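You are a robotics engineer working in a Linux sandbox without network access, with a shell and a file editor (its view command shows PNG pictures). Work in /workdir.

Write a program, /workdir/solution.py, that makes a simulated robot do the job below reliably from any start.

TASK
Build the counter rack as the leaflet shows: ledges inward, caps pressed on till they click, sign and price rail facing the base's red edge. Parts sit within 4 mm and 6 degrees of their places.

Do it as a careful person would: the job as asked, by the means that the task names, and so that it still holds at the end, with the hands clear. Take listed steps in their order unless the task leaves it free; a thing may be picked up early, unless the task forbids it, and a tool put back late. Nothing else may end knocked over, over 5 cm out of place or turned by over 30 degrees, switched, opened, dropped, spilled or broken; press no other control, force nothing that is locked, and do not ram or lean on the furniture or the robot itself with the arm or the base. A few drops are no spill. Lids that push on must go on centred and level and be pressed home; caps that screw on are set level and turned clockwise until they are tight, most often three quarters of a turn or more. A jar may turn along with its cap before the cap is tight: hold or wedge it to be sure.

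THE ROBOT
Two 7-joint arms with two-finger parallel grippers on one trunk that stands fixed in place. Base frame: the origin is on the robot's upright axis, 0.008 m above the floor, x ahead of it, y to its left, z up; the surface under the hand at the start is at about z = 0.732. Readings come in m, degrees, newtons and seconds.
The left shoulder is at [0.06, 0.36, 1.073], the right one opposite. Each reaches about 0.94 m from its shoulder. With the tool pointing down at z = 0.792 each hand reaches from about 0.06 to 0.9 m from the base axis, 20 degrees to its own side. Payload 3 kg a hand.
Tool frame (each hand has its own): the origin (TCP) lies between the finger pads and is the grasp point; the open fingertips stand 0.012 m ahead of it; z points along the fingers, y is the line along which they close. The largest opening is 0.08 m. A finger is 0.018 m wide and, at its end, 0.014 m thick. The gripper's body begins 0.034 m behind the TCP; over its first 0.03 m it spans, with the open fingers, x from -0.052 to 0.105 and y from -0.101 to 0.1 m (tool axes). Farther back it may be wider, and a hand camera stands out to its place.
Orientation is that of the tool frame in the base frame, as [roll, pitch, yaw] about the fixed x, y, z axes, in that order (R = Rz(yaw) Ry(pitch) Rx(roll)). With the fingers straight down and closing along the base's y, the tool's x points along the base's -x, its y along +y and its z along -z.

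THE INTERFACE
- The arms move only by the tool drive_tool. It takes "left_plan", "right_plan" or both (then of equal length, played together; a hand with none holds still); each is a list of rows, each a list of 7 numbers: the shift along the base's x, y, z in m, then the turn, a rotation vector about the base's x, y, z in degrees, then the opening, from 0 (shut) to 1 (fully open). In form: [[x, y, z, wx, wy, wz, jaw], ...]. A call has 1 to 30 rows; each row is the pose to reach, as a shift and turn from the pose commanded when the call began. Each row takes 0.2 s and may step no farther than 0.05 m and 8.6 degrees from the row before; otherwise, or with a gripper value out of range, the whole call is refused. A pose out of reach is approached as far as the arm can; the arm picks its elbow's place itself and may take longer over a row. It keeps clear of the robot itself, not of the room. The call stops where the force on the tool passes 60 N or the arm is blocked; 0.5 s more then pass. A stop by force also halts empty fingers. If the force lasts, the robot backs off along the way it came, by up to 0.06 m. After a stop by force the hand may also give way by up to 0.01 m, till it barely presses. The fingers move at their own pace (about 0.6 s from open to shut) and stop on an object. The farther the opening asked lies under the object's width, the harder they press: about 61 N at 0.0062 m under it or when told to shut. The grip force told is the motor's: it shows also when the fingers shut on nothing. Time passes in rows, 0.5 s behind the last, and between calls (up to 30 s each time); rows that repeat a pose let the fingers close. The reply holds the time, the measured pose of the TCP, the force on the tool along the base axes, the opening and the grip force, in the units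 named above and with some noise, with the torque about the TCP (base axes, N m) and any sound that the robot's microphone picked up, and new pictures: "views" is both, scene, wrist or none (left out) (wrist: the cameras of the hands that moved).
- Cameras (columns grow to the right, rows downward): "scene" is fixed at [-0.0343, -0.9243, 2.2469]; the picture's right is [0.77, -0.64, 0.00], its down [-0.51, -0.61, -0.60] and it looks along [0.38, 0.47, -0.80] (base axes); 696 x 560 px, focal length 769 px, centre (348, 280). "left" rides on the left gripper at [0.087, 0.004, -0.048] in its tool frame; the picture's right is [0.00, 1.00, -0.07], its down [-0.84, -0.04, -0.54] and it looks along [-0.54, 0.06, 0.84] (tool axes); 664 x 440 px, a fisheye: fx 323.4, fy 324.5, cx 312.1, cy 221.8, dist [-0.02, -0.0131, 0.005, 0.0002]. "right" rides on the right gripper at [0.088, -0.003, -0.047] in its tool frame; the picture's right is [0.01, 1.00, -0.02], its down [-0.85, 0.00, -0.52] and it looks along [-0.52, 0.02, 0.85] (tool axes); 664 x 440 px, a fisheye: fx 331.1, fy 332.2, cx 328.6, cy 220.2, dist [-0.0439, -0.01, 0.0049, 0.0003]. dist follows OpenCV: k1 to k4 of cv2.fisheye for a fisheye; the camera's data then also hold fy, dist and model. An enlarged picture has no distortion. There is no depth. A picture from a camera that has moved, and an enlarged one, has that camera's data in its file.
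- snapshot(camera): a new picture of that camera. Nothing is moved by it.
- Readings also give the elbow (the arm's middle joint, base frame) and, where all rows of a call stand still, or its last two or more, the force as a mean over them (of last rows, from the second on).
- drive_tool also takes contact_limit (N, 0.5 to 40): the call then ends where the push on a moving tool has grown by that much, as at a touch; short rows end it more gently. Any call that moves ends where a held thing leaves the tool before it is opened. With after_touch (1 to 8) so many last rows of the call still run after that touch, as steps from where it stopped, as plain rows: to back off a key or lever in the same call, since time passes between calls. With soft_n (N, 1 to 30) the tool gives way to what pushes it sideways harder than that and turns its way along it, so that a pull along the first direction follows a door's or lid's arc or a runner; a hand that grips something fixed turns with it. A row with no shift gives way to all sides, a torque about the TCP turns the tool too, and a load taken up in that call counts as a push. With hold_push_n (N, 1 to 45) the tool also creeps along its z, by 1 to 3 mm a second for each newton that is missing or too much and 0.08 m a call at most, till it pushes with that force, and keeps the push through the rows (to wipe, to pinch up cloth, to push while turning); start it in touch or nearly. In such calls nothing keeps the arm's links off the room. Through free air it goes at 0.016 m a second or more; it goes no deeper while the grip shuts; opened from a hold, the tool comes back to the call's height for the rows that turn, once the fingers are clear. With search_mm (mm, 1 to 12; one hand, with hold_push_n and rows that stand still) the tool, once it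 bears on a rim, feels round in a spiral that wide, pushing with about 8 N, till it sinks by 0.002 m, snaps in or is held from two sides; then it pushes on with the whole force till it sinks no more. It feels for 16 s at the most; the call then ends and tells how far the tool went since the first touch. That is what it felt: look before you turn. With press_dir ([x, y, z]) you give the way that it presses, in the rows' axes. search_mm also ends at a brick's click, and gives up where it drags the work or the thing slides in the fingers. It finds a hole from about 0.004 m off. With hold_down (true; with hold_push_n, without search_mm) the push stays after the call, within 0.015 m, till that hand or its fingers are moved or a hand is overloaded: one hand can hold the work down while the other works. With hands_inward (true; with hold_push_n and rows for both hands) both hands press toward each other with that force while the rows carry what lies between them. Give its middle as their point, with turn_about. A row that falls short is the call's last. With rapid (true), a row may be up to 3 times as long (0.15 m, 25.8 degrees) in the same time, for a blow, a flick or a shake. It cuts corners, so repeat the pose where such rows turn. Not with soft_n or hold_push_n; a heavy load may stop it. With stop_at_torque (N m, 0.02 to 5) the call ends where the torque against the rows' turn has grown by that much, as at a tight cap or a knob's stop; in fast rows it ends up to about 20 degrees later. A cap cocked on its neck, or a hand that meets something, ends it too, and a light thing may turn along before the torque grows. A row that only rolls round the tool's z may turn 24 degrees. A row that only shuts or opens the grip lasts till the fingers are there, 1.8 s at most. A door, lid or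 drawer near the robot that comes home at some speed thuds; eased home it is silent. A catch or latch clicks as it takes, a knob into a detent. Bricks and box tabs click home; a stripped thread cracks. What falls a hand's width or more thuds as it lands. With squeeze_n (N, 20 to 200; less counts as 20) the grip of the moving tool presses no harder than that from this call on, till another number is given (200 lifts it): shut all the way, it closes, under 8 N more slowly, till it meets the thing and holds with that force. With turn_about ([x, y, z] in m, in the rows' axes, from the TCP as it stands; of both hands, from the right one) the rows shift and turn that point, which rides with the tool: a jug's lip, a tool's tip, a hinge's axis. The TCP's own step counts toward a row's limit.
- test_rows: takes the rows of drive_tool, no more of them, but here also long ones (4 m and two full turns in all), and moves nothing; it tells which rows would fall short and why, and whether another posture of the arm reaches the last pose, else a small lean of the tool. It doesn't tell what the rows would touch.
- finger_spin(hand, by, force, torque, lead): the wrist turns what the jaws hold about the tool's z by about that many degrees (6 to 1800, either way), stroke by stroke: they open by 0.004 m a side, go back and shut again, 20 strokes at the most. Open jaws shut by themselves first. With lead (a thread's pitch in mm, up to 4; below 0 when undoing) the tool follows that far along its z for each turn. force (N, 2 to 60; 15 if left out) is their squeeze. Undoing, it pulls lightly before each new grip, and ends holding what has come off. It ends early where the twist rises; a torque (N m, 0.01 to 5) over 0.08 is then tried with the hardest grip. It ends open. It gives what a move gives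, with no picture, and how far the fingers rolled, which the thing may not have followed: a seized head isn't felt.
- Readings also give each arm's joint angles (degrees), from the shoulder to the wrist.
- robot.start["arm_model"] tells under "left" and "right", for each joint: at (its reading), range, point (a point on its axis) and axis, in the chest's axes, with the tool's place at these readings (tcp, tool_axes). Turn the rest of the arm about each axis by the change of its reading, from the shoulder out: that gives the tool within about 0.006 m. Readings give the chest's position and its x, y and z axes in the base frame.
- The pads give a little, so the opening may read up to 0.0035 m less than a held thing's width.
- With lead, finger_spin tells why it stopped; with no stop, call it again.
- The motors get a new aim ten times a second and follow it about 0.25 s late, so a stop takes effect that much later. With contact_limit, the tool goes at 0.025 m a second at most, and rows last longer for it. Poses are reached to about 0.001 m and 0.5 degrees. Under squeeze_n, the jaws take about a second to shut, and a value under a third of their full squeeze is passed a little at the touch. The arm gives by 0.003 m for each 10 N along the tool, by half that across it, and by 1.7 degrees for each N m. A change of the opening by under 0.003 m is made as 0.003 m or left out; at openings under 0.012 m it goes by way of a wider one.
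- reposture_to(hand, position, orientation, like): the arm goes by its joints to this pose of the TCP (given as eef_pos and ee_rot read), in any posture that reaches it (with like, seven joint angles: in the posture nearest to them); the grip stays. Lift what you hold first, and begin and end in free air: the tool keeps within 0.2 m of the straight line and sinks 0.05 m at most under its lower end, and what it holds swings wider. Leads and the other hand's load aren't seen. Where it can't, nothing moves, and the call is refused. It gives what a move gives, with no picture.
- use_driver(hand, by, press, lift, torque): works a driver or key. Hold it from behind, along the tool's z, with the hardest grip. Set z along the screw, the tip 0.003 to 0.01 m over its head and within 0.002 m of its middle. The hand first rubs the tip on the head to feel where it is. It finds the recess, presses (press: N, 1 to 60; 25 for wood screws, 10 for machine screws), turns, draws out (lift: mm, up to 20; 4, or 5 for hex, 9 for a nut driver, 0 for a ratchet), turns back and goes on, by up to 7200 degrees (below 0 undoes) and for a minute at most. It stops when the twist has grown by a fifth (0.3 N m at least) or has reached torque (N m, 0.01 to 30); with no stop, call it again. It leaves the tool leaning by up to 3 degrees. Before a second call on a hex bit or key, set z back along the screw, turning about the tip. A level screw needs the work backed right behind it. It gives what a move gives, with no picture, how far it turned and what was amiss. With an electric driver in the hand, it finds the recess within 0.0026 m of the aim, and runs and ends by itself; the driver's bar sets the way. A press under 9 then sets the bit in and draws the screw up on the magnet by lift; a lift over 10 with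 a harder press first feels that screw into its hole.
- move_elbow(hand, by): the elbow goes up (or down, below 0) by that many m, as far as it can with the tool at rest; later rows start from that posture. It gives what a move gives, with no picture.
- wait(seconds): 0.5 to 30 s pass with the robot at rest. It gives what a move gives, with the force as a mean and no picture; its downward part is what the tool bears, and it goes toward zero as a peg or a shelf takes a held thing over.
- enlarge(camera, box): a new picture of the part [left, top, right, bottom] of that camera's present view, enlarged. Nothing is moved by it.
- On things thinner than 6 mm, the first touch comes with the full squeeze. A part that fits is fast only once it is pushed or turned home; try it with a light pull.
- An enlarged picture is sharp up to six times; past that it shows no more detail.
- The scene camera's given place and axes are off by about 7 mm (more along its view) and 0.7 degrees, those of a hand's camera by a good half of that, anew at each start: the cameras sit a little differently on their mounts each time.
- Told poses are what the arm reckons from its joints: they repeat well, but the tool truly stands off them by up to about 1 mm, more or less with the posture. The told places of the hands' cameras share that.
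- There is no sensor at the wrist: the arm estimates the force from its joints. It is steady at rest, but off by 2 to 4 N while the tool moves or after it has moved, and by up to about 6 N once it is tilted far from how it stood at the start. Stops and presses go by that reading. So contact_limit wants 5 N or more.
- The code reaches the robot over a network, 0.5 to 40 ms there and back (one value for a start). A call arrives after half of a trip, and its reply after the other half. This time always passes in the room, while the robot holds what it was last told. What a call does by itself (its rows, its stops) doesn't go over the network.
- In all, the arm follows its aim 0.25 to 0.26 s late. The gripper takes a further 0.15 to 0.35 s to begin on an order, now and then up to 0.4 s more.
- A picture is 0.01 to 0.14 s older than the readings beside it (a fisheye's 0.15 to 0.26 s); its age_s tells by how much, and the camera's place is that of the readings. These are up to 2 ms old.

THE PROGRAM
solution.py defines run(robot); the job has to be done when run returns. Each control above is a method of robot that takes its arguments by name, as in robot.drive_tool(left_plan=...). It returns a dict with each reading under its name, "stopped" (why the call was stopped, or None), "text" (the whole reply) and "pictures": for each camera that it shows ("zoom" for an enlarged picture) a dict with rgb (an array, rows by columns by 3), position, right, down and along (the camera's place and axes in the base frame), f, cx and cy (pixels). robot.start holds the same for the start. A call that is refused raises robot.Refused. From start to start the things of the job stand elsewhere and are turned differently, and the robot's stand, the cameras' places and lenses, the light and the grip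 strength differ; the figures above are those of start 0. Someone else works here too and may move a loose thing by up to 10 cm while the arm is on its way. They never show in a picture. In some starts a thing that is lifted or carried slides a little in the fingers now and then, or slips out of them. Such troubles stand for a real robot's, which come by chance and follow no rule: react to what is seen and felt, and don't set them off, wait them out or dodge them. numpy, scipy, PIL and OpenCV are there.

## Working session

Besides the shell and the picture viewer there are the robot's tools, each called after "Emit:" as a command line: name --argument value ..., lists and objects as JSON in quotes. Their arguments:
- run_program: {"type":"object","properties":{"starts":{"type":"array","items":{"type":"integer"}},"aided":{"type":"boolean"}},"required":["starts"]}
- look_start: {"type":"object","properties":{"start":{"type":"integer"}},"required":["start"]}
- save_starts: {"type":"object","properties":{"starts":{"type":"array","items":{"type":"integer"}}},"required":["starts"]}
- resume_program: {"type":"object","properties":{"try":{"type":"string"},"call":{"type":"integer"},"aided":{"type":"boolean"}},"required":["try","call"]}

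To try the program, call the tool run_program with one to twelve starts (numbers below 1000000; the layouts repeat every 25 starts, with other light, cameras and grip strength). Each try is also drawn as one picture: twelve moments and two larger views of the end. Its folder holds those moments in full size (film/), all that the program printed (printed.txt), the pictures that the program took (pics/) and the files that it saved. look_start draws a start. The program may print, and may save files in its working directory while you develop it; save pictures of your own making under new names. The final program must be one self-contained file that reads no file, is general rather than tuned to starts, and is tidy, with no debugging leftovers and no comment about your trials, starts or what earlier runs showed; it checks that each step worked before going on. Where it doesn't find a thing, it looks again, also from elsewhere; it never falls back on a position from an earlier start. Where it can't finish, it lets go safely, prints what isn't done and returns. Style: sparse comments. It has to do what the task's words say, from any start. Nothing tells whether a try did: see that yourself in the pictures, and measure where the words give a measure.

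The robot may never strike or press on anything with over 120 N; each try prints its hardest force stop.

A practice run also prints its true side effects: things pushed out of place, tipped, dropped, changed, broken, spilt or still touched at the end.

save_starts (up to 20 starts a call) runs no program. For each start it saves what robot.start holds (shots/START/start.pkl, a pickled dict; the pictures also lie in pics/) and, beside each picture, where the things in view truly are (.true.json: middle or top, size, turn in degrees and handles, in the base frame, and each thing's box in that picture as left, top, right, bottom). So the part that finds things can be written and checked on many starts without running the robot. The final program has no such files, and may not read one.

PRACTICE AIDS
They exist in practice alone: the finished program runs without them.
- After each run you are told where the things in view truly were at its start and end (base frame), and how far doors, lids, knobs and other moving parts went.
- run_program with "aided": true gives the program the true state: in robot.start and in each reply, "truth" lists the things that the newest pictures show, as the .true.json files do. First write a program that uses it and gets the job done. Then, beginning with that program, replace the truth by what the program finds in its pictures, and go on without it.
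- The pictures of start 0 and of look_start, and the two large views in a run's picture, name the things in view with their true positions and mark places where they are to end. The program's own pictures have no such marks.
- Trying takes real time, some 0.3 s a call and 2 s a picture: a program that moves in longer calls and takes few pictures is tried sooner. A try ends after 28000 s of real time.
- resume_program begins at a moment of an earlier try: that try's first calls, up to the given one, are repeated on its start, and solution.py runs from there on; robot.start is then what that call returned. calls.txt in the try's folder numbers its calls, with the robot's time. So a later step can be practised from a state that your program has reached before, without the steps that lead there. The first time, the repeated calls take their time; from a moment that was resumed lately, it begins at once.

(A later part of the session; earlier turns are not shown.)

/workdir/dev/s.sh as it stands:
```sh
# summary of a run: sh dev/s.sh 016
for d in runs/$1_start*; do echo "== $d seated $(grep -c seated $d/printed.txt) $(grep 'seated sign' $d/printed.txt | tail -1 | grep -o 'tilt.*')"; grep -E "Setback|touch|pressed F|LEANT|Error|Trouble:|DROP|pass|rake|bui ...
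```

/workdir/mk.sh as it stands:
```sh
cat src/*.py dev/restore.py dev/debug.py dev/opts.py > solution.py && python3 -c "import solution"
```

```bash
cd /workdir && cat src/j_job.py src/g_cell.py
```

```text
# ---------------------------------------------------------------- the job

PATIENCE = 75


def footprint(points):
    return cv2.convexHull(np.float32(points[:, :2] / MM))


def cross(a, b):
    return cv2.intersectConvexConvex(a, b)[0] > 0


class Job(Fitter):
    def __init__(self, robot):
        super().__init__(robot)
        self.sited, self.doubtful, self.cleared = False, False, set()

    @property
    def misses(self):
        return sum(len(arm.misses) for arm in self.arms)

    @property
    def dear(self):
        """The cost from which a change of grip is better than going straight to the seat."""
        return 9 + MISSED * self.misses

    def forget_misses(self):
        for arm in self.arms:
            arm.misses.clear()

    def strays(self):
        """The loose things that have tumbled or lie on the rack, the topmost first."""
        base = footprint(self.rack.base.corners)
        found = [thing for thing in self.loose if tilt_of(thing.pose) > 8 or cross(footprint(thing.corners), base)]
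        return sorted(found, key=lambda thing: -thing.centre[2])

    def covers_others(self, thing):
        return any(cross(footprint(thing.corners), footprint(other.corners))
                   for other in [self.rack.base, *self.loose] if other is not thing)

    def places_aside(self, arm, thing, hold):
        for rest in sorted(thing.kind.resting_poses(), key=lambda T: -T[2, :3] @ thing.pose[2, :3])[:3]:
            yield from self.handy_places(arm, thing, hold, rest[:3, :3])

    def set_down_somewhere(self, arm, places):
        """Sets the held thing down at the first of the places that it has a way to; False if there is none."""
        room, tried = self.room(), []
        for place in places:
            if all(np.any(np.greater(apart(place, other), (0.03, 20))) for other in tried):
                if room.route(arm, arm.aim, raised(place, 0.04) @ inv(arm.grip)):
                    self.set_down(arm, place)
                    return True
                tried.append(place)
            if len(tried) > 12:
                break
        return False

    def take_away(self, thing):
        """Takes a thing that is in the way, if a hand can and has room to put it aside."""
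        for arm in self.arms[::1 if thing.kind in (BOARD, RAIL, SIGN) else -1]:
            _, grasp = best_grasp(self.source(arm, thing, all_grasps(thing)))
            if grasp and next(self.places_aside(arm, thing, grasp), None) is not None:
                self.take(arm, thing, grasp)
                self.cleared.add(thing)
                return True
        return False

    def lift_neighbour(self, thing):
        """Takes away a loose thing that lies close by this one; False if there is none that a hand can take."""
        gap, space = Room([thing]).gap, thing.radius + 0.02
        close = [other for other in self.loose if other is not thing and not other.in_stand and gap(other) < AMPLE]
        self.reserved[1:] = [thing.centre + box(space, space, 0.0)]
        return any(map(self.take_away, sorted(close, key=gap)))

    def remoteness(self, centre):
        """What it costs the hands to build the rack there."""
        return sum((max(0, np.linalg.norm((centre - arm.shoulder)[:2]) - easy) / 0.02) ** 2
                   for arm, easy in zip(self.arms, (0.72, 0.685)))

    def plan_site(self):
        """Where to slide the base so that both hands reach it: its poses on the way and the ground it covers."""
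        base, best = self.rack.base, (np.inf,)
        outline = base.world(box(0.103, 0.148, 0.0))
        others = [(thing.kind, footprint(thing.corners)) for thing in self.besides(*self.rack.things)]
        for x, y, bent in itertools.product(np.arange(0.56, 0.75, 0.005), np.arange(-0.12, 0.15, 0.005), (0, 1)):
            move = np.append((x, y) - base.pose[:2, 3], 0)
            cost = self.remoteness(base.pose[:3, 3] + move) + np.linalg.norm(move) + 2 * abs(move[1]) + 0.1 * bent
            if cost < best[0] and self.bench.margin(outline + move).min() > 0:
                moves = [0 * move, move * (1, 1 - bent, 1), move]
                ground = [np.vstack([base.corners + a, outline + b]) for a, b in zip(moves, moves[1:])]
                cost += sum({LONG: 1, SHORT: 1, CAP: 0.7, BOARD: 3}.get(kind, np.inf) for kind, hull in others
                            if any(cross(hull, footprint(points)) for points in ground))
                if cost < best[0]:
                    best = cost, [pose(at=m) @ base.pose for m in moves], ground
        if best[0] == np.inf:
            self.palette = None
            raise Trouble("the base can't be brought within reach")
        return best[1:]

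    def slide_base(self, way):
        base, room = self.rack.base, self.room(*self.rack.things)
        for arm in self.arms:
            grasps = [grasp for grasp in grasps_for(BASE, self.scale)
                      if arm.side * base.pose[1, :3] @ grasp.tool[:3, 3] > 0]
            _, grasp = best_grasp(self.source(arm, base, grasps), Station(room, arm, grasps, carrying(grasps, way)))
            if grasp:
                self.seize(arm, base, grasp)
        stops = [raised(way[0], 4 * MM), *(raised(T, 4 * MM) for T in way[1:]), way[-1]]
        moves = filled_in([way[0], *stops], 7 * MM) @ inv(way[0])
        holders = [arm for arm in self.arms if not arm.jaw]
        base.lost = True
        if not holders or drive_arms(self.robot, {arm: moves @ arm.aim for arm in holders}):
            raise Trouble("the base does not slide")
        base.lost = False
        self.relocate(base, moves[-1] @ base.pose)
        for arm in holders:
            arm.let_go()
            arm.go(raised(arm.aim, 0.04))
            arm.lookout = None
        self.check_rack(2)

    def prepare_site(self):
        """Clears the base's way and the space round it, and then slides it within reach of both hands."""
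        base = self.rack.base
        way, ground = self.plan_site()
        self.planned = finished_rack(base.moved(way[-1])).things[:-2]
        self.reserved = [self.planned[0].world(box((-0.2, 0.11), 0.17, 0.0)), *ground]
        print('base',base.pose[:2,3],[T[:2,3] for T in way[1:]],round(self.remoteness(way[-1][:3,3]),1))  #D
        for thing in self.strays() + sorted(self.loose, key=lambda thing: (-thing.radius, thing.centre[1])):
            in_way = any(cross(footprint(thing.corners), footprint(points)) for points in ground)
            if (in_way or self.shut_in(thing)) and self.take_away(thing) or in_way and self.draw_clear(thing):
                return
            if in_way:
                self.forget_misses()
                raise Trouble(f"a {thing.kind.name} can't be cleared out of the base's way")
        self.slide_base(way)
        self.sited, self.reserved = apart(base.pose, way[-1])[0] < 0.012, self.reserved[:1]

    def shut_in(self, thing):
        """Whether the thing is better taken now, as the rack would crowd it or pen it in at the bench's edge."""
        if np.linalg.norm(thing.centre - self.planned[0].centre) > 0.35 or thing.kind is POST or self.misses >= FUTILE:
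            return False
        behind, aside, _ = self.planned[0].local(thing.centre)
        if behind < -0.09 and abs(aside) < 0.07 + thing.radius and not self.sited and thing not in self.cleared:
            return True
        arm, grasps = self.nearer_arm(thing.centre), all_grasps(thing)
        built_in = [self.rack.base, *(post for post in self.things if post.kind is POST)]
        rooms = self.room(), self.room(*built_in), self.room(*built_in, parts=self.planned)
        now, free, hemmed = (best_grasp(self.source(arm, thing, grasps, room))[0] for room in rooms)
        return hemmed > max(now, free + (20 if thing in self.cleared else 2.5))

    def fetch(self, seats):
        """Takes the next part, after any that has strayed or is about to be shut in."""
        kind = seats[0].kind
        due = [thing for thing in self.loose if thing.kind is kind]
        if kind is POST and any(self.shut_in(thing) and self.take_away(thing) for thing in self.loose):
            return
        for thing in self.strays():
            if thing in due and (plan := self.choose([thing], seats)):
                break
            if self.covers_others(thing) and self.take_away(thing):
                return
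        else:
            plan = self.choose(due, seats)
        if kind in (SIGN, RAIL) and due[0].in_stand and (not plan or plan[2].cost > 1.4) and self.draw_stand():
            return
        if plan:
            arm, thing, grasp, seats = plan
            self.take(arm, thing, grasp)
            self.deliver(arm, seats)
        elif not any(self.lift_neighbour(thing) or self.work_free(thing) for thing in due if not thing.in_stand):
            for thing in due:
                thing.lost = True
            self.forget_misses()
            raise Trouble(f"no hand can take a {kind.name}")

    def choose(self, things, seats):
        """Which part to take, and how: arm, thing, grasp and the seats that it is meant for."""
        plans, grasps = {}, all_grasps(things[0]) if len(things) == 1 else grasps_for(seats[0].kind, self.scale)
        for arm in self.arms:
            sources = [self.source(arm, thing, grasps) for thing in things]
            for target, seat, _ in self.targets(arm, grasps, seats):
                for i, source in enumerate(sources):
                    cost, grasp = best_grasp(target, source)
                    if cost < plans.get((i, seats.index(seat)), [np.inf])[0]:
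                        plans[i, seats.index(seat)] = cost, arm, things[i], grasp, [seat]
        costs = [[plans.get((i, j), [99])[0] for j in range(len(seats))] for i in range(len(things))]
        print('   costs',np.round(costs,1).tolist())  #D
        chosen = [plans[pair] for pair in zip(*linear_sum_assignment(costs)) if plans.get(pair, [np.inf])[0] < self.dear]
        if chosen:
            return min(chosen, key=lambda plan: np.linalg.norm(plan[2].centre - plan[1].shoulder))[1:]
        plans = [(*self.plan_detour(arm, thing, seats), seats) for arm in self.arms for thing in things]
        cost, *plan = min(plans, key=first)
        return plan if cost < np.inf else None

    def plan_detour(self, arm, thing, seats):
        """Cost and way to take a thing that has to change its grip before it can be mounted."""
        best = np.inf, arm, thing, None
        source = self.source(arm, thing, all_grasps(thing))
        for _ in range(25):
            cost, grasp = best_grasp(source)
            if cost >= best[0]:
                break
            cost += 0 if from_above(grasp) else min(self.plan_passing(arm, grasp, seats)[0], 30)
            best = min(best, (cost, arm, thing, grasp), key=first)
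            source.shun(hover(thing, grasp, 0), np.inf)
        return best

    def deliver(self, arm, seats):
        """Mounts the held thing, or changes the grip on it, or puts it aside if it isn't due."""
        thing = arm.held
        if self.sited and seats and thing.kind is seats[0].kind:
            cost, seat, symmetry = min(((best_grasp(target)[0], seat, symmetry) for target, seat, symmetry
                                        in self.targets(arm, [arm.hold], seats, 1.2 * MM)), key=first)
            if cost < np.inf and arm.balks < 2:
                return self.mount(arm, seat, symmetry)
            if from_above(arm.hold) and self.set_down_somewhere(arm, self.places_to_regrip(arm, seats)):
                return
            if arm.balks < 4 and self.pass_over(arm, seats):
                return
        if not self.set_down_somewhere(arm, self.places_aside(arm, thing, arm.hold)):
            raise Trouble(f"there is no room to put a {thing.kind.name} down")

    def places_to_regrip(self, arm, seats):
        """Places to stand the held thing on, from which a hand can take it straight to a seat."""
        thing, grasps = arm.held, grasps_for(arm.held.kind, self.scale)
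        targets = [target for taker in self.arms for target, _, _ in self.targets(taker, grasps, seats)]
        targets, tried = [target for target in targets if best_grasp(target)[1]], []
        for place in self.handy_places(arm, thing, arm.hold, np.eye(3), (0.06, 0.035, 0.021)):
            if all(np.any(np.greater(apart(place, other), (0.03, 40))) for other in tried):
                tried.append(place)
                stood = thing.moved(place)
                sources = {taker: self.source(taker, stood, grasps, self.room(parts=[stood])) for taker in self.arms}
                if any(best_grasp(target, sources[target.arm])[0] < min(best_grasp(target)[0] + 2, self.dear - 0.5)
                       for target in targets):
                    yield place

    def step(self):
        """Does what the state of the work calls for next."""
        holder = next((arm for arm in self.arms if arm.held), None)
        for arm in self.arms:
            if not arm.held and not arm.jaw:
                arm.let_go()
        if not self.palette:
            self.survey()
        elif self.lost:
            self.search(max(self.lost, key=lambda thing: thing.radius))
        elif self.doubtful:
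            self.check_rack(4 if self.rack.things[1:] else 2)
            self.doubtful = False
            if self.sited and not self.rack.things[1:]:
                self.sited = apart(self.rack.base.pose, self.planned[0].pose)[0] < 0.015
        elif holder:
            self.deliver(holder, self.rack.open_seats())
        elif not self.sited:
            self.prepare_site()
        else:
            self.fetch(self.rack.open_seats())

    def build(self):
        """Works till the rack is complete and looked over, or till it makes no more headway."""
        headway, patience = 0, PATIENCE
        while patience > 0 and all(thing.vain_searches < 8 for thing in self.lost):
            patience -= 1
            try:
                if not self.palette or self.rack.open_seats() or self.lost:
                    self.step()
                else:
                    self.check_rack(4)
                    if self.rack.sign.tilt < 5:
                        return True
                    self.straighten(self.rack.sign)
            except Exception as trouble:
                print(f"Setback: {trouble}")
                if not isinstance(trouble,Trouble): print(__import__('traceback').format_exc()[-900:])  #D
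                self.doubtful, patience = bool(self.palette), patience - 2
            if self.rack and len(self.rack.things) + self.sited > headway:
                headway, patience = len(self.rack.things) + self.sited, PATIENCE
                self.forget_misses()
        return False

    def withdraw(self):
        for arm in sorted(self.arms, key=lambda arm: not arm.held):
            try:
                if arm.held:
                    self.deliver(arm, [])
                elif not arm.jaw:
                    arm.let_go()
                self.park(arm)
            except (Trouble, self.robot.Refused) as trouble:
< truncated lines 294-312 >
... 0.13, 0.38, 0, -3),
          (0.80, 0.33, 0.13, 0.38, -35, -3), (0.70, 0.22, 0, 0.48, 0, 20), (0.74, -0.02, 0, 0.45, -20, 3),
          (0.62, 0.10, 0, 0.34, -90, 25), (0.60, 0.22, 0, 0.36, -170, 25), (0.66, 0.32, 0, 0.42, -90, 0),
          (0.62, 0.34, 0, 0.36, 70, 15))
STOCK = ((POST, 4, 12), (LONG, 4, 0), (SHORT, 4, 0), (BOARD, 2, 0), (CAP, 4, 0), (RAIL, 1, 18), (SIGN, 1, 18))
IN_REACH = (0.43, -0.85), (1.02, 0.75)
CLEAR = 0.55


def clearness(thing):
    """The support from which a loose thing counts as seen; less for one that has been doubted wrongly."""
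    return (CLEAR if thing.kind in (BASE, BOARD) else 0.72) - thing.credit


def rocked(thing, by):
    """A copy of the thing and, if it sits on its channel, copies tipped either way."""
    ridge = thing.frame(z=13)
    leans = (0, -by, by) if thing.kind in (SIGN, RAIL) and tilt_of(thing.pose) < 12 else [0]
    return [thing.moved(ridge @ turn(EX, lean) @ inv(ridge) @ thing.pose) for lean in leans]


def misturned(thing):
    """If the thing is a post, copies with the pockets on its other faces."""
    return [thing.turned(EZ, yaw) for yaw in QUARTERS[1:] if thing.kind is POST]


class Cell:
    """The two arms, and what is known of the things on the bench."""

    def __init__(self, robot):
        self.robot, self.arms = robot, [Arm(robot, hand) for hand in HANDS]
        self.bench, self.scale = Bench(0.74, [(-1, 0, 0)]), 1.0
        self.stock, self.rack, self.palette = [], None, None
        self.sweeps = itertools.cycle(((0, 0), (-0.02, 12), (0.01, -12)))

    @property
    def things(self):
        return [thing for thing in self.stock if not thing.lost]

    @property
    def lost(self):
        return [thing for thing in self.stock if thing.lost]

    @property
    def loose(self):
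        return [thing for thing in self.besides(*self.rack.things, *(arm.held for arm in self.arms)) if thing.kind.tint]

    def besides(self, *things):
        return [thing for thing in self.things if thing not in things]

    def riders(self, thing):
        return self.rack.things if thing is self.rack.base else [thing]

    def relocate(self, thing, place):
        motion = place @ inv(thing.pose)
        for rider in self.riders(thing):
            rider.pose = motion @ rider.pose

    def other(self, arm):
        return self.arms[arm is self.arms[0]]

    def nearer_arm(self, point):
        return min(self.arms, key=lambda arm: np.linalg.norm(arm.shoulder - point) - bool(arm.held))

    def room(self, *without, parts=()):
        return Room([*self.besides(*without, *(arm.held for arm in self.arms)), *parts], self.bench)

    def follow(self, arm, goal, parts=()):
        distance, angle = apart(arm.aim, arm.pose)
        if distance > 2 * MM or angle > 1:
            arm.aim = arm.pose
        way = self.room(parts=[*parts, *self.other(arm).parts]).route(arm, arm.aim, goal)
        if way is None:
            raise Trouble(f"the {arm.hand} arm has no clear way")
        for corner in way:
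            arm.swing(corner)

    def travel(self, arm, goal):
        other = self.other(arm)
        if other.jaw and not other.stands_at(other.lookout):
            self.park(other)
        self.follow(arm, goal)

    def park(self, arm):
        home = tool_pose((0.38, arm.side * 0.55, 1.1))
        if not arm.stands_at(home):
            self.follow(arm, home)

    def is_free(self, room, arm, tool):
        return min(room.finger_gap(tool, 0.08), room.arm_gap(arm, tool)) >= AMPLE

    def watch(self, arm, points):
        """Pictures of the points on the rack, from the hand itself and from the other one, which looks from aside."""
        other = self.other(arm)
        if not other.stands_at(other.lookout):
            target, room = self.rack.base.frame(z=160)[:3, 3], self.room(parts=arm.parts)
            poses = [other.viewpoint(target, distance, -other.side * yaw, pitch)
                     for yaw in (45, 55, 65, 75) for pitch in (-25, -15, -5) for distance in (0.52, 0.58)]
            other.lookout = next((T for T in poses if other.strain(T) < 0.6 and self.is_free(room, other, T)), poses[-1])
            self.follow(other, other.lookout)
            other.open_wide()
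        return self.look_together(arm, points)

    def look_together(self, arm, points):
        arm.rest_for()
        other = self.other(arm)
        other.read(arm.reply)
        near, far = arm.look(points), other.look(points)
        near.blockers, far.blockers = other.parts, arm.parts
        return [near, far]

    def glance(self, arm, points=None):
        arm.rest_for()
        return arm.look(points)

    def inspect(self, points, count, distance, parts=()):
        """Pictures of the points from several sides, as far as there are free places to look from."""
        target, room, views = (points.min(0) + points.max(0)) / 2, self.room(parts=parts), []
        arm = self.nearer_arm(target)
        self.park(self.other(arm))
        poses = np.array([arm.viewpoint(target, distance * far, yaw, pitch)
                          for far in (1, 1.25, 1.6) for yaw in range(0, 360, 20) for pitch in (-15, 0, 15)])
        eyes = (poses @ arm.camera)[:, :3, 3] - target
        strain = arm.strain(poses)
        cost = np.where(strain < 0.7, strain / 3 + np.linalg.norm(eyes, axis=1) / distance - unit(eyes)[:, 2], np.inf)
        while len(views) < count and cost.min() < np.inf:
            spins = arm.posture(poses).spin - arm.posture(arm.aim).spin
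            k = np.argmin(cost + np.abs(spins) / 250 + 2 * np.linalg.norm((poses - arm.aim)[:, :3, 3], axis=1))
            cost[k] = np.inf
            if self.is_free(room, arm, poses[k]):
                self.follow(arm, poses[k], parts)
                arm.open_wide()
                views.append(self.glance(arm, points))
                views[-1].blockers = [arm.held.moved(arm.held.pose)] if arm.held else []
                cost += 3 * ramp(unit(eyes) @ unit(eyes[k]), 0.78, 1)
        return views

    def sweep(self):
        """Pictures of the whole bench, from other places each time."""
        views, (back, turned) = [], next(self.sweeps)
        for arm in self.arms:
            self.park(self.other(arm))
            for x, y, z, distance, yaw, pitch in SURVEY:
                target = np.array([x + back, arm.side * y, self.bench.level + z])
                goal = arm.viewpoint(target, distance, arm.side * yaw + turned, pitch)
                if arm.strain(goal) < 1 and self.is_free(self.room(), arm, goal):
                    self.follow(arm, goal)
                    arm.open_wide()
                    views.append(self.glance(arm))
        return views

    def survey(self):
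        for arm in self.arms:
            arm.gains = arm.gains * white_balance(arm.look())
            print('gains',arm.gains)  #D
        views, calibration = self.sweep(), Calibration(self.bench.level)
        calibration.improve(views, Chart(*IN_REACH, 1.4 * MM), 24, 1.5 * MM)
        chart = Chart(*IN_REACH, 2 * MM)
        bases = locate(chart, views, BASE, 0.98, calibration.level, least=0.2)
        if not bases:
            raise Trouble("the base is not in sight")
        base = bases[0]
        size_up(views, base, calibration.level)
        boards = locate(chart, views, BOARD, base.scale, calibration.level, 2, bases)
        calibration.improve(views, Chart(*IN_REACH, 0.8 * MM), 5, 0.2 * MM, bases + boards)
        for arm in self.arms:
            arm.mount, arm.offsets = calibration.errors(arm.hand)
        size_up(views, base, calibration.level)
        level, self.scale, self.rack = calibration.level, base.scale, Rack(base)
        self.stock = [base, find_leaflet(views, base)]
        for kind, count, height in STOCK:
            found = locate(chart, views, kind, self.scale, level + height * MM * self.scale, count, self.things)
            if not found:
                raise Trouble(f"no {kind.name} is in sight")
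            self.stock += found
            for _ in range(count - len(found)):
                self.stock.append(found[0].moved(found[0].pose))
                self.stock[-1].lost = True
            if kind is POST:
                middle = np.mean([post.pose[:2, 3] for post in found], axis=0)
                self.stock.append(Thing(POST_STAND, upright(*middle, level, yaw_of(found[0].pose)), self.scale))
            if height:
                self.stock += [Thing(POST_CUP if kind is POST else SIGN_STAND, t.pose, self.scale) for t in found]
        for thing in self.loose:
            thing.lost = support(best_views(views, thing, self.things), [thing], self.things) < clearness(thing)
        self.bench = find_bench(views, level, self.loose)
        posts = [thing for thing in self.loose if thing.kind is POST]
        close = self.inspect(np.concatenate([post.corners for post in posts]), 2, 0.3)
        for post in posts * 2:
            self.confirm(close, post)
        clear = {thing.kind for thing in self.things}
        self.palette = Palette(views, self.things + [thing for thing in self.lost if thing.kind not in clear], self.bench)

    def confirm(self, views, thing):
        """Refits a loose thing, also which way round it stands; False if the views don't show it there or close by."""
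        others = self.besides(thing)
        guesses = [thing.turned(EZ, yaw) for yaw in {POST: QUARTERS, LONG: (0, 180), SHORT: (0, 180)}.get(thing.kind, [0])]
        worth, best = best_fit(views, guesses, (2, 2, 0, 0, 0, 2), others, 3 * MM, favour=0.15)
        if worth < (0.8 if views[1:] else 0.87):
            grid = list(itertools.product(np.linspace(-14, 14, 5), np.linspace(-14, 14, 9), [0]))
            jogged = [tipped.moved(pose(at=move * MM) @ tipped.pose) for guess in guesses for tipped in rocked(guess, 5)
                      for move in apply(turn(EZ, yaw_of(thing.pose)), grid)]
            new_worth, new = best_fit(views, jogged, others=others, slack=5 * MM)
            print('   jogged',round(worth,2),round(new_worth,2),(new.pose-thing.pose)[:2,3]*1e3)  #D
            taken = any(overlap(new, twin) for twin in others if twin.kind is new.kind)
            if new_worth > max(worth + 0.1, 0.78) and not taken:
                worth, best = new_worth, new
        print('   confirm',thing.kind.name,round(worth,2),(best.pose-thing.pose)[:2,3]*1e3,round(apart(thing.pose,best.pose)[1],2))  #D
        if worth < clearness(thing):
            return False
        self.relocate(thing, best.pose)
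        return True

    def shows(self, views, thing):
        """Whether the views would show enough of the thing to judge it."""
        points = thing.world(thing.kind.skin[::len(thing.kind.skin) // 40])
        shares = [in_sight(view, points, self.besides(thing), -0.5 * MM).mean() for view in views]
        return sum(share for share in shares if share > 0.4) > 1.2

    def search(self, thing):
        """Looks for a lost thing where it was last, then all over the bench, and checks on the things round it."""
        spot = np.append(thing.centre[:2], self.bench.level + 0.07)
        views = self.inspect(spot + box(0.17, 0.17, 0.07), 4, 0.34)
        if not self.recognise(views, thing, Chart(spot - 0.3, spot + 0.3, 3 * MM)):
            views += self.sweep()
            if not self.recognise(views, thing, Chart(*IN_REACH, 4 * MM)):
                if all(other.taken_from is other.home for other in self.stock):
                    self.palette = None
                thing.vain_searches += 1
                raise Trouble(f"a {thing.kind.name} is nowhere to be seen")
        for other in self.loose:
            if other is not thing and self.shows(views, other):
                other.lost = not self.confirm(best_views(views, other, self.things), other)

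    def recognise(self, views, thing, chart):
        """Finds the thing in the views and makes sure of it from close by, which adds to the views."""
        known = self.besides(*self.riders(thing))
        seats = [seat for seat in self.rack.open_seats() if seat.kind is thing.kind]
        hints = [thing.pose, thing.taken_from, *(seat.place() for seat in seats)]
        worth, seen = hunt(Haze(self.palette, chart, views, thing.kind, known), views, thing, known, hints)
        if worth < 0.35:
            return False
        parts = [rider.moved(seen.pose @ inv(thing.pose) @ rider.pose) for rider in self.riders(thing)]
        points = np.concatenate([seen.corners + offset for offset in box(0.012, 0.012, 0.0)])
        close = self.inspect(points, 3, 0.19 + seen.radius / 2, parts)
        chart = Chart(points.min(0) - 0.06, points.max(0) + 0.06, 2 * MM)
        haze = Haze(self.palette, chart, close + best_views(views, seen, known, 3), thing.kind, known)
        views += close
        worth, seen = hunt(haze, views, thing, known, [seen.pose, *hints])
        stayed = np.abs(seen.corners - thing.corners).max() < 3 * MM
        thing.credit = min(thing.credit + 0.06, 0.18) if stayed else 0.0
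        if len(close) < 2 or worth < (CLEAR + clearness(thing)) / 2:
            return False
        if thing is self.rack.base:
            seen.pose = upright(*seen.pose[:2, 3], self.bench.level, yaw_of(seen.pose))
        self.relocate(thing, seen.pose)
        thing.lost, thing.vain_searches = False, 0
        for seat in seats:
            if seat.kind is not CAP and seat.holds(thing):
                seat.thing, thing.pose = thing, seat.nearest(thing)
        return True

    def check_seat(self, views, seat):
        """Whether the views show the seat's part sitting in it."""
        thing, others = seat.thing, self.besides(seat.thing)
        worth, seen = best_fit(views, rocked(thing, 4) + misturned(thing), (2, 2, 2, 1.5, 1.5, 1.5), others)
        D=inv(seat.nearest(seen))@seen.pose;print('   seated',seat.name,round(worth,2),D[:3,3]*1e3,np.degrees(rotvec(D[:3,:3])),faces_right(views, seen, others),"tilt %.1f"%tilt_of(seen.pose))  #D
        seat.tilt = tilt_of(seen.pose)
        return worth >= CLEAR and seat.holds(seen) and faces_right(views, seen, others)

    def check_rack(self, count):
        """Looks the rack over, refits it and gives up the parts that don't sit in their seats."""
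        views = self.inspect(self.rack.corners, count, 0.3)
        before=self.rack.base.pose  #D
        worth = self.rack.track(views, self.things, 8 * MM)
        print('   rack',round(worth,2),(self.rack.base.pose-before)[:2,3]*1e3,round(apart(self.rack.base.pose,before)[1],2))  #D
        if worth < CLEAR:
            self.rack.base.lost = True
            raise Trouble("the rack is not where it was")
        self.rack.take_up_play(views, self.things)
        for seat in self.rack.seats[::-1]:
            if seat.thing and seat.kind is not CAP and self.shows(views, seat.thing) and not self.check_seat(views, seat):
                if self.rack.bears_nothing(seat):
                    seat.thing.lost, seat.thing = True, None
                    raise Trouble(f"the {seat.name} does not sit right")
```

```bash
cd /workdir && cp -r src data/src_bak14 && sh mk.sh && tail -3 solution.py
```

```text
    for k in range(0,len(LOG),120): pickle.dump(dict(log=LOG[k:k+120],truth=spy.truth*(k==0)),open('log%s.pkl'%(k//120 or ''),'wb'))
    spy.f.close()
    _print(' '*3000,'\nreal %.0f cpu %.0f mem %d'%(time.time()-t0,time.process_time()-c0,__import__('resource').getrusage(0).ru_maxrss/1024))
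```

Emit:
run_program --starts '[368,369,370,371,372,373,374]'

```text
start 368: the program ran to its end; ended at 1744 s after 1183 calls; force stops 0; side effects: none; picture: runs/065_start368/film.png
truly, at the start (base frame, m): shelf board middle [0.625, 0.489, 0.752], turned 10.0 degrees; yellow header sign middle [0.863, 0.348, 0.785], turned -89.0 degrees; green price rail middle [0.815, 0.347, 0.765], turned -89.0 degrees; shelf board middle [0.641, 0.259, 0.752], turned 8.0 degrees; counter rack base middle [0.751, 0.04, 0.756], turned -74.0 degrees; long beam middle [0.597, -0.023, 0.747], turned -107.0 degrees; long beam middle [0.551, 0.019, 0.747], turned -90.0 degrees; short beam middle [0.83, -0.111, 0.747], turned 5.0 degrees; short beam middle [0.812, -0.179, 0.747], turned 7.0 degrees; short beam middle [0.816, -0.21, 0.747], turned 10.0 degrees; long beam middle [0.645, -0.276, 0.747], turned -99.0 degrees; long beam middle [0.57, -0.283, 0.747], turned -93.0 degrees; short beam middle [0.774, -0.254, 0.747], turned 8.0 degrees; rack post middle [0.86, -0.297, 0.831], turned 91.0 degrees; rack post middle [0.808, -0.297, 0.831], turned 1.0 degrees; rack post middle [0.871, -0.355, 0.831], turned -1.0 degrees
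truly, at the end (base frame, m): shelf board middle [0.655, -0.02, 0.9], turned 106.0 degrees; yellow header sign middle [0.718, -0.002, 0.924], turned -74.0 degrees; green price rail middle [0.591, -0.039, 0.905], turned -74.0 degrees; shelf board middle [0.655, -0.021, 0.813], turned 106.0 degrees; counter rack base middle [0.655, -0.02, 0.756], turned -74.0 degrees; long beam middle [0.596, -0.038, 0.805], turned -74.0 degrees; long beam middle [0.596, -0.037, 0.892], turned -74.0 degrees; short beam middle [0.626, 0.081, 0.805], turned -164.0 degrees; short beam middle [0.627, 0.081, 0.892], turned -164.0 degrees; short beam middle [0.685, -0.121, 0.892], turned 16.0 degrees; long beam middle [0.715, -0.003, 0.892], turned 106.0 degrees; long beam middle [0.715, -0.003, 0.805], turned 106.0 degrees; short beam middle [0.685, -0.121, 0.805], turned 16.0 degrees; rack post middle [0.686, 0.099, 0.831], turned -164.0 degrees; rack post middle [0.745, -0.105, 0.831], turned 106.0 degrees; rack post middle [0.566, 0.064, 0.831], turned -74.0 degrees
                                                                                                                                                                                                                                                                                                                                                                                                                                                                                                                                                                                                                                                                                                                                                                                                                                                                                                                                                                                                                                                                                                                                                                                                                                                                                                                                                                                     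                                                                                                                                                                                                                                                                                                                                                                                                                                                                                                                                                                                                                                                                                                                                                                                                                                                                                                                                                                                                                                                                                                                                                                                    
real 1702 cpu 189 mem 464

start 369: the program ran to its end; ended at 1595 s after 1066 calls; force stops 0; side effects: none; picture: runs/065_start369/film.png
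truly, at the start (base frame, m): shelf board middle [0.675, 0.439, 0.762], turned 0.0 degrees; yellow header sign middle [0.947, 0.336, 0.793], turned 104.0 degrees; green price rail middle [0.901, 0.325, 0.774], turned 104.0 degrees; shelf board middle [0.713, 0.268, 0.762], turned -6.0 degrees; counter rack base middle [0.792, 0.013, 0.765], turned -91.0 degrees; long beam middle [0.638, 0.031, 0.757], turned -104.0 degrees; long beam middle [0.592, 0.05, 0.757], turned -103.0 degrees; short beam middle [0.812, -0.179, 0.757], turned -3.0 degrees; short beam middle [0.778, -0.226, 0.757], turned 3.0 degrees; short beam middle [0.775, -0.265, 0.757], turned 2.0 degrees; long beam middle [0.635, -0.305, 0.757], turned -82.0 degrees; long beam middle [0.588, -0.282, 0.757], turned -90.0 degrees; short beam middle [0.864, -0.328, 0.757], turned 23.0 degrees; rack post middle [0.814, -0.392, 0.838], turned 95.0 degrees; rack post middle [0.764, -0.396, 0.838], turned 2.0 degrees; rack post middle [0.828, -0.447, 0.838], turned 9.0 degrees
truly, at the end (base frame, m): shelf board middle [0.634, 0.019, 0.82], turned -92.0 degrees; yellow header sign middle [0.698, 0.016, 0.928], turned -92.0 degrees; green price rail middle [0.569, 0.021, 0.91], turned -92.0 degrees; shelf board middle [0.634, 0.018, 0.905], turned -92.0 degrees; counter rack base middle [0.633, 0.019, 0.765], turned -92.0 degrees; long beam middle [0.694, 0.017, 0.897], turned 88.0 degrees; long beam middle [0.574, 0.021, 0.813], turned -92.0 degrees; short beam middle [0.637, 0.121, 0.897], turned 178.0 degrees; short beam middle [0.638, 0.121, 0.813], turned 178.0 degrees; short beam middle [0.63, -0.084, 0.813], turned -2.0 degrees; long beam middle [0.694, 0.016, 0.813], turned 88.0 degrees; long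 beam middle [0.574, 0.021, 0.897], turned -92.0 degrees; short beam middle [0.631, -0.083, 0.897], turned -2.0 degrees; rack post middle [0.692, -0.087, 0.838], turned 88.0 degrees; rack post middle [0.698, 0.12, 0.838], turned 178.0 degrees; rack post middle [0.576, 0.124, 0.838], turned -92.0 degrees
                                                                                                                                                                                                                                                                                                                                                                                                                                                                                                                                                                                                                                                                                                                                                                                                                                                                                                                                                                                                                                                                                                                                                                                                                                                                                                                                                                                                                                                                                                                                                                                                                                                                                                                                                                                                                                                                                                                                                                                                                                                                                                                                                                               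                                                                                                                                                                                                                                                                                                                                                                                          
real 1615 cpu 178 mem 451

start 370: the program ran to its end; ended at 1590 s after 1091 calls; force stops 0; side effects: none; picture: runs/065_start370/film.png
truly, at the start (base frame, m): shelf board middle [0.667, 0.487, 0.756], turned 11.0 degrees; yellow header sign middle [0.882, 0.346, 0.787], turned 80.0 degrees; green price rail middle [0.836, 0.354, 0.769], turned 80.0 degrees; shelf board middle [0.639, 0.324, 0.756], turned -6.0 degrees; counter rack base middle [0.768, 0.052, 0.759], turned -91.0 degrees; long beam middle [0.631, 0.041, 0.751], turned -89.0 degrees; long beam middle [0.583, -0.02, 0.751], turned -95.0 degrees; short beam middle [0.799, -0.122, 0.751], turned 12.0 degrees; short beam middle [0.803, -0.16, 0.751], turned 3.0 degrees; short beam middle [0.897, -0.2, 0.751], turned -8.0 degrees; long beam middle [0.689, -0.25, 0.751], turned -82.0 degrees; long beam middle [0.603, -0.258, 0.751], turned -83.0 degrees; short beam middle [0.89, -0.278, 0.751], turned -10.0 degrees; rack post middle [0.844, -0.325, 0.832], turned 85.0 degrees; rack post middle [0.793, -0.321, 0.832], turned -5.0 degrees; rack post middle [0.849, -0.382, 0.832], turned -5.0 degrees
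truly, at the end (base frame, m): shelf board middle [0.648, -0.01, 0.815], turned 90.0 degrees; yellow header sign middle [0.712, -0.011, 0.922], turned -90.0 degrees; green price rail middle [0.584, -0.01, 0.904], turned -91.0 degrees; shelf board middle [0.649, -0.009, 0.899], turned -90.0 degrees; counter rack base middle [0.648, -0.01, 0.759], turned -91.0 degrees; long beam middle [0.709, -0.011, 0.807], turned 90.0 degrees; long beam middle [0.589, -0.009, 0.807], turned -91.0 degrees; short beam middle [0.648, -0.112, 0.807], turned -1.0 degrees; short beam middle [0.65, 0.092, 0.891], turned 179.0 degrees; short beam middle [0.649, 0.093, 0.807], turned 179.0 degrees; long beam middle [0.589, -0.009, 0.891], turned -91.0 degrees; long beam middle [0.709, -0.01, 0.891], turned 90.0 degrees; short beam middle [0.648, -0.112, 0.891], turned -1.0 degrees; rack post middle [0.71, 0.093, 0.832], turned 180.0 degrees; rack post middle [0.709, -0.113, 0.832], turned 90.0 degrees; rack post middle [0.589, 0.094, 0.832], turned -91.0 degrees
                                                                                                                                                                                                                                                                                                                                                                                                                                                                                                                                                                                                                                                                                                                                                                                                                                                                                                                                                                                                                                                                                                                                                                                                                                                                                                                                                                                              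                                                                                                                                                                                                                                                                                                                                                                                                                                                                                                                                                                                                                                                                                                                                                                                                                                                                                                                                                                                                                                                                                                                                                                           
real 1644 cpu 189 mem 456

start 371: the program ran to its end; ended at 1538 s after 1094 calls; force stops 0; side effects: none; picture: runs/065_start371/film.png
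truly, at the start (base frame, m): shelf board middle [0.664, 0.471, 0.756], turned 12.0 degrees; yellow header sign middle [0.859, 0.295, 0.789], turned -78.0 degrees; green price rail middle [0.812, 0.285, 0.769], turned -78.0 degrees; shelf board middle [0.656, 0.257, 0.756], turned -11.0 degrees; counter rack base middle [0.739, 0.017, 0.76], turned -88.0 degrees; long beam middle [0.609, 0.032, 0.751], turned -97.0 degrees; long beam middle [0.558, -0.008, 0.751], turned -91.0 degrees; short beam middle [0.794, -0.148, 0.751], turned 0.0 degrees; short beam middle [0.757, -0.205, 0.751], turned 8.0 degrees; short beam middle [0.824, -0.25, 0.751], turned -6.0 degrees; long beam middle [0.636, -0.334, 0.751], turned -76.0 degrees; long beam middle [0.561, -0.267, 0.751], turned -78.0 degrees; short beam middle [0.819, -0.304, 0.751], turned -10.0 degrees; rack post middle [0.873, -0.358, 0.834], turned 100.0 degrees; rack post middle [0.822, -0.367, 0.834], turned 10.0 degrees; rack post middle [0.893, -0.413, 0.834], turned 10.0 degrees
truly, at the end (base frame, m): shelf board middle [0.635, 0.016, 0.817], turned 92.0 degrees; yellow header sign middle [0.7, 0.019, 0.927], turned -88.0 degrees; green price rail middle [0.569, 0.013, 0.908], turned -88.0 degrees; shelf board middle [0.636, 0.016, 0.903], turned -88.0 degrees; counter rack base middle [0.635, 0.016, 0.76], turned -88.0 degrees; long beam middle [0.697, 0.019, 0.895], turned 92.0 degrees; long beam middle [0.574, 0.014, 0.895], turned -88.0 degrees; short beam middle [0.639, -0.089, 0.809], turned 2.0 degrees; short beam middle [0.632, 0.121, 0.809], turned -178.0 degrees; short beam middle [0.639, -0.088, 0.895], turned 2.0 degrees; long beam middle [0.574, 0.014, 0.808], turned -88.0 degrees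; long beam middle [0.697, 0.018, 0.809], turned 92.0 degrees; short beam middle [0.632, 0.121, 0.895], turned -178.0 degrees; rack post middle [0.694, 0.124, 0.834], turned -178.0 degrees; rack post middle [0.577, -0.092, 0.834], turned 2.0 degrees; rack post middle [0.702, -0.087, 0.834], turned 92.0 degrees
                                                                                                                                                                                                                                                                                                                                                                                                                                                                                                                                                                                                                                                                                                                                                                                                                                                                                                                                                                                                                                                                                                                                                                                                                                                                                                                                                                                                                                                                                                                                                                                                                                                                                                                                                                                                                                                                                                                                                                                                                                                                                                                                                                        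                                                                                                                                                                                                                                                                                                                                                                                                 
real 1596 cpu 174 mem 445

start 372: the program ran to its end; ended at 1779 s after 1204 calls; force stops 0; side effects: none; picture: runs/065_start372/film.png
truly, at the start (base frame, m): shelf board middle [0.593, 0.474, 0.749], turned 6.0 degrees; yellow header sign middle [0.823, 0.414, 0.781], turned 113.0 degrees; green price rail middle [0.778, 0.395, 0.762], turned 113.0 degrees; shelf board middle [0.644, 0.326, 0.749], turned -1.0 degrees; counter rack base middle [0.742, 0.093, 0.752], turned -79.0 degrees; long beam middle [0.589, 0.096, 0.743], turned -87.0 degrees; long beam middle [0.552, 0.057, 0.743], turned -87.0 degrees; short beam middle [0.831, -0.06, 0.743], turned 5.0 degrees; short beam middle [0.828, -0.121, 0.743], turned 3.0 degrees; short beam middle [0.857, -0.155, 0.743], turned 5.0 degrees; long beam middle [0.671, -0.254, 0.743], turned -77.0 degrees; long beam middle [0.613, -0.255, 0.743], turned -77.0 degrees; short beam middle [0.852, -0.207, 0.743], turned -7.0 degrees; rack post middle [0.904, -0.265, 0.827], turned 89.0 degrees; rack post middle [0.851, -0.264, 0.827], turned -1.0 degrees; rack post middle [0.913, -0.323, 0.827], turned -1.0 degrees
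truly, at the end (base frame, m): shelf board middle [0.64, 0.004, 0.897], turned 100.0 degrees; yellow header sign middle [0.705, 0.015, 0.921], turned -80.0 degrees; green price rail middle [0.575, -0.009, 0.902], turned -80.0 degrees; shelf board middle [0.639, 0.003, 0.81], turned 100.0 degrees; counter rack base middle [0.64, 0.004, 0.752], turned -80.0 degrees; long beam middle [0.579, -0.008, 0.801], turned -80.0 degrees; long beam middle [0.579, -0.008, 0.889], turned -80.0 degrees; short beam middle [0.659, -0.101, 0.801], turned 10.0 degrees; short beam middle [0.622, 0.107, 0.889], turned -170.0 degrees; short beam middle [0.622, 0.108, 0.801], turned -170.0 degrees; long beam middle [0.702, 0.015, 0.801], turned 100.0 degrees; long beam middle [0.701, 0.015, 0.889], turned 100.0 degrees; short beam middle [0.66, -0.1, 0.889], turned 10.0 degrees; rack post middle [0.683, 0.12, 0.827], turned -170.0 degrees; rack post middle [0.721, -0.09, 0.827], turned 100.0 degrees; rack post middle [0.559, 0.097, 0.827], turned -80.0 degrees
                                                                                                                                                                                                                                                                                                                                                                                                                                                                                                                                                                                                                                                                                                                                                                                                                                                                                                                                                                                                                                                                                                                                                                                                                                                                                                                                                                                               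                                                                                                                                                                                                                                                                                                                                                                                                                                                                                                                                                                                                                                                                                                                                                                                                                                                                                                                                                                                                                                                                                                                                                                          
real 1782 cpu 201 mem 422

start 373: the program ran to its end; ended at 1493 s after 1020 calls; force stops 0; side effects: none; picture: runs/065_start373/film.png
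truly, at the start (base frame, m): shelf board middle [0.613, 0.495, 0.759], turned -17.0 degrees; yellow header sign middle [0.865, 0.324, 0.791], turned -88.0 degrees; green price rail middle [0.817, 0.322, 0.772], turned -88.0 degrees; shelf board middle [0.637, 0.321, 0.759], turned -5.0 degrees; counter rack base middle [0.782, 0.051, 0.763], turned -84.0 degrees; long beam middle [0.63, 0.006, 0.754], turned -77.0 degrees; long beam middle [0.573, 0.03, 0.754], turned -92.0 degrees; short beam middle [0.861, -0.113, 0.754], turned 5.0 degrees; short beam middle [0.812, -0.159, 0.754], turned 14.0 degrees; short beam middle [0.821, -0.195, 0.754], turned 13.0 degrees; long beam middle [0.637, -0.227, 0.754], turned -85.0 degrees; long beam middle [0.583, -0.222, 0.754], turned -83.0 degrees; short beam middle [0.832, -0.266, 0.754], turned 4.0 degrees; rack post middle [0.871, -0.312, 0.837], turned 94.0 degrees; rack post middle [0.82, -0.32, 0.837], turned 9.0 degrees; rack post middle [0.889, -0.368, 0.837], turned 9.0 degrees
truly, at the end (base frame, m): shelf board middle [0.638, 0.028, 0.905], turned -82.0 degrees; yellow header sign middle [0.703, 0.037, 0.929], turned -82.0 degrees; green price rail middle [0.574, 0.019, 0.91], turned -82.0 degrees; shelf board middle [0.638, 0.028, 0.819], turned -82.0 degrees; counter rack base middle [0.638, 0.028, 0.763], turned -82.0 degrees; long beam middle [0.578, 0.02, 0.811], turned -82.0 degrees; long beam middle [0.578, 0.02, 0.897], turned -82.0 degrees; short beam middle [0.624, 0.131, 0.811], turned -172.0 degrees; short beam middle [0.653, -0.075, 0.811], turned 8.0 degrees; short beam middle [0.653, -0.075, 0.897], turned 8.0 degrees; long beam middle [0.699, 0.037, 0.811], turned 98.0 degrees; long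 beam middle [0.699, 0.037, 0.897], turned 98.0 degrees; short beam middle [0.625, 0.131, 0.897], turned -172.0 degrees; rack post middle [0.686, 0.141, 0.837], turned -172.0 degrees; rack post middle [0.592, -0.084, 0.837], turned 8.0 degrees; rack post middle [0.715, -0.067, 0.837], turned 98.0 degrees
                                                                                                                                                                                                                                                                                                                                                                                                                                                                                                                                                                                                                                                                                                                                                                                                                                                                                                                                                                                                                                                                                                                                                                                                                                                                                                                                                                                                                                                                                                                                                                                                                                                                                                                                                                                                                                                                                                                                                                                                                                                                                                                                                                              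                                                                                                                                                                                                                                                                                                                                                                                           
real 1539 cpu 186 mem 455

start 374: the program ran to its end; ended at 1437 s after 1003 calls; force stops 0; side effects: none; picture: runs/065_start374/film.png
truly, at the start (base frame, m): shelf board middle [0.657, 0.379, 0.759], turned -1.0 degrees; yellow header sign middle [0.962, 0.292, 0.792], turned -84.0 degrees; green price rail middle [0.914, 0.287, 0.772], turned 96.0 degrees; shelf board middle [0.697, 0.206, 0.759], turned 7.0 degrees; counter rack base middle [0.753, -0.019, 0.763], turned -79.0 degrees; long beam middle [0.609, -0.065, 0.754], turned -79.0 degrees; long beam middle [0.557, 0.035, 0.754], turned -88.0 degrees; short beam middle [0.8, -0.193, 0.754], turned -4.0 degrees; short beam middle [0.799, -0.236, 0.754], turned -5.0 degrees; short beam middle [0.808, -0.278, 0.754], turned -12.0 degrees; long beam middle [0.609, -0.306, 0.754], turned -89.0 degrees; long beam middle [0.563, -0.296, 0.754], turned -90.0 degrees; short beam middle [0.767, -0.32, 0.754], turned -10.0 degrees; rack post middle [0.884, -0.398, 0.837], turned 75.0 degrees; rack post middle [0.834, -0.385, 0.837], turned -15.0 degrees; rack post middle [0.879, -0.457, 0.837], turned -15.0 degrees
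truly, at the end (base frame, m): shelf board middle [0.655, -0.02, 0.906], turned -79.0 degrees; yellow header sign middle [0.719, -0.007, 0.93], turned -80.0 degrees; green price rail middle [0.591, -0.032, 0.911], turned -79.0 degrees; shelf board middle [0.655, -0.02, 0.82], turned 101.0 degrees; counter rack base middle [0.655, -0.02, 0.763], turned -79.0 degrees; long beam middle [0.595, -0.031, 0.812], turned -79.0 degrees; long beam middle [0.715, -0.008, 0.898], turned 100.0 degrees; short beam middle [0.674, -0.123, 0.898], turned 11.0 degrees; short beam middle [0.636, 0.083, 0.898], turned -169.0 degrees; short beam middle [0.636, 0.083, 0.812], turned -169.0 degrees; long beam middle [0.595, -0.031, 0.898], turned -79.0 degrees; long beam middle [0.716, -0.009, 0.812], turned 100.0 degrees; short beam middle [0.674, -0.123, 0.812], turned 11.0 degrees; rack post middle [0.697, 0.096, 0.837], turned -169.0 degrees; rack post middle [0.575, 0.073, 0.837], turned -79.0 degrees; rack post middle [0.736, -0.112, 0.837], turned 100.0 degrees
                                                                                                                                                                                                                                                                                                                                                                                                                                                                                                                                                                                                                                                                                                                                                                                                                                                                                                                                                                                                                                                                                                                                                                                                                                                                                                                                                                                      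                                                                                                                                                                                                                                                                                                                                                                                                                                                                                                                                                                                                                                                                                                                                                                                                                                                                                                                                                                                                                                                                                                                                                                                   
real 1469 cpu 149 mem 437
```

```bash
cd /workdir && sh dev/s.sh 065 14 | cut -c1-170
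```

```text
== runs/065_start368 seated 59 tilt 3.8
[695/145] Setback: a board is not where it was
[935/192] Setback: a sign slipped out of the fingers
[998/205] pass [ 0.64 -0.24  0.94] [ 0.09 -0.59 -0.8 ] [-0.49  0.71 -0.51] [12.32  0.   61
[1060/214] Setback: a price rail stands otherwise than it seemed
[1183/233] The rack is built.
== runs/065_start369 seated 54 tilt 3.6
[796/164] Setback: a cap is not where it was
[892/182] rake price rail [-30.8   -7.62   0.  ] [0.92 0.33 0.79] [ 0.49  0.12 -0.87] [-0.
[947/192] Setback: a price rail stands otherwise than it seemed
[964/196] rake price rail [-14.52  -4.97  -0.  ] [0.9  0.32 0.79] [ 0.47  0.16 -0.87] [0.8
[968/197] Setback: a price rail stands otherwise than it seemed
[981/201] rake price rail [-12.68  -4.34   0.  ] [0.9  0.32 0.79] [ 0.47  0.16 -0.87] [-0.
[1066/218] The rack is built.
== runs/065_start370 seated 35 tilt 3.9
[86/23] Setback: a long beam stands otherwise than it seemed
[107/26] Setback: a long beam stands otherwise than it seemed
[993/194] rake price rail [-40.18   6.99   0.  ] [0.86 0.35 0.79] [ 0.17 -0.03 -0.98] [-0.
[1091/211] The rack is built.
== runs/065_start371 seated 34 tilt 3.9
[999/194] Setback: the price rail does not sit right
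[1057/209] Setback: the price rail does not sit right
[1094/220] The rack is built.
== runs/065_start372 seated 42 tilt 3.8
[371/62] Setback: a post slipped out of the fingers
[473/84] Setback: the post 4 does not lie in the fingers as planned
[1204/233] The rack is built.
== runs/065_start373 seated 43 tilt 3.7
[406/85] Setback: a long beam is not where it was
[1020/210] The rack is built.
== runs/065_start374 seated 47 tilt 3.8
[818/170] rake price rail [-32.97  -3.35   0.  ] [0.93 0.29 0.79] [ 0.5   0.05 -0.87] [0.8
[867/179] rake price rail [-16.82  -1.61   0.  ] [0.91 0.29 0.79] [ 0.5   0.05 -0.87] [0.8
[873/180] Setback: a price rail stands otherwise than it seemed
[894/184] rake price rail [-25.16  -2.57   0.  ] [0.92 0.29 0.79] [ 0.5   0.05 -0.87] [-0.
[1003/201] The rack is built.
```

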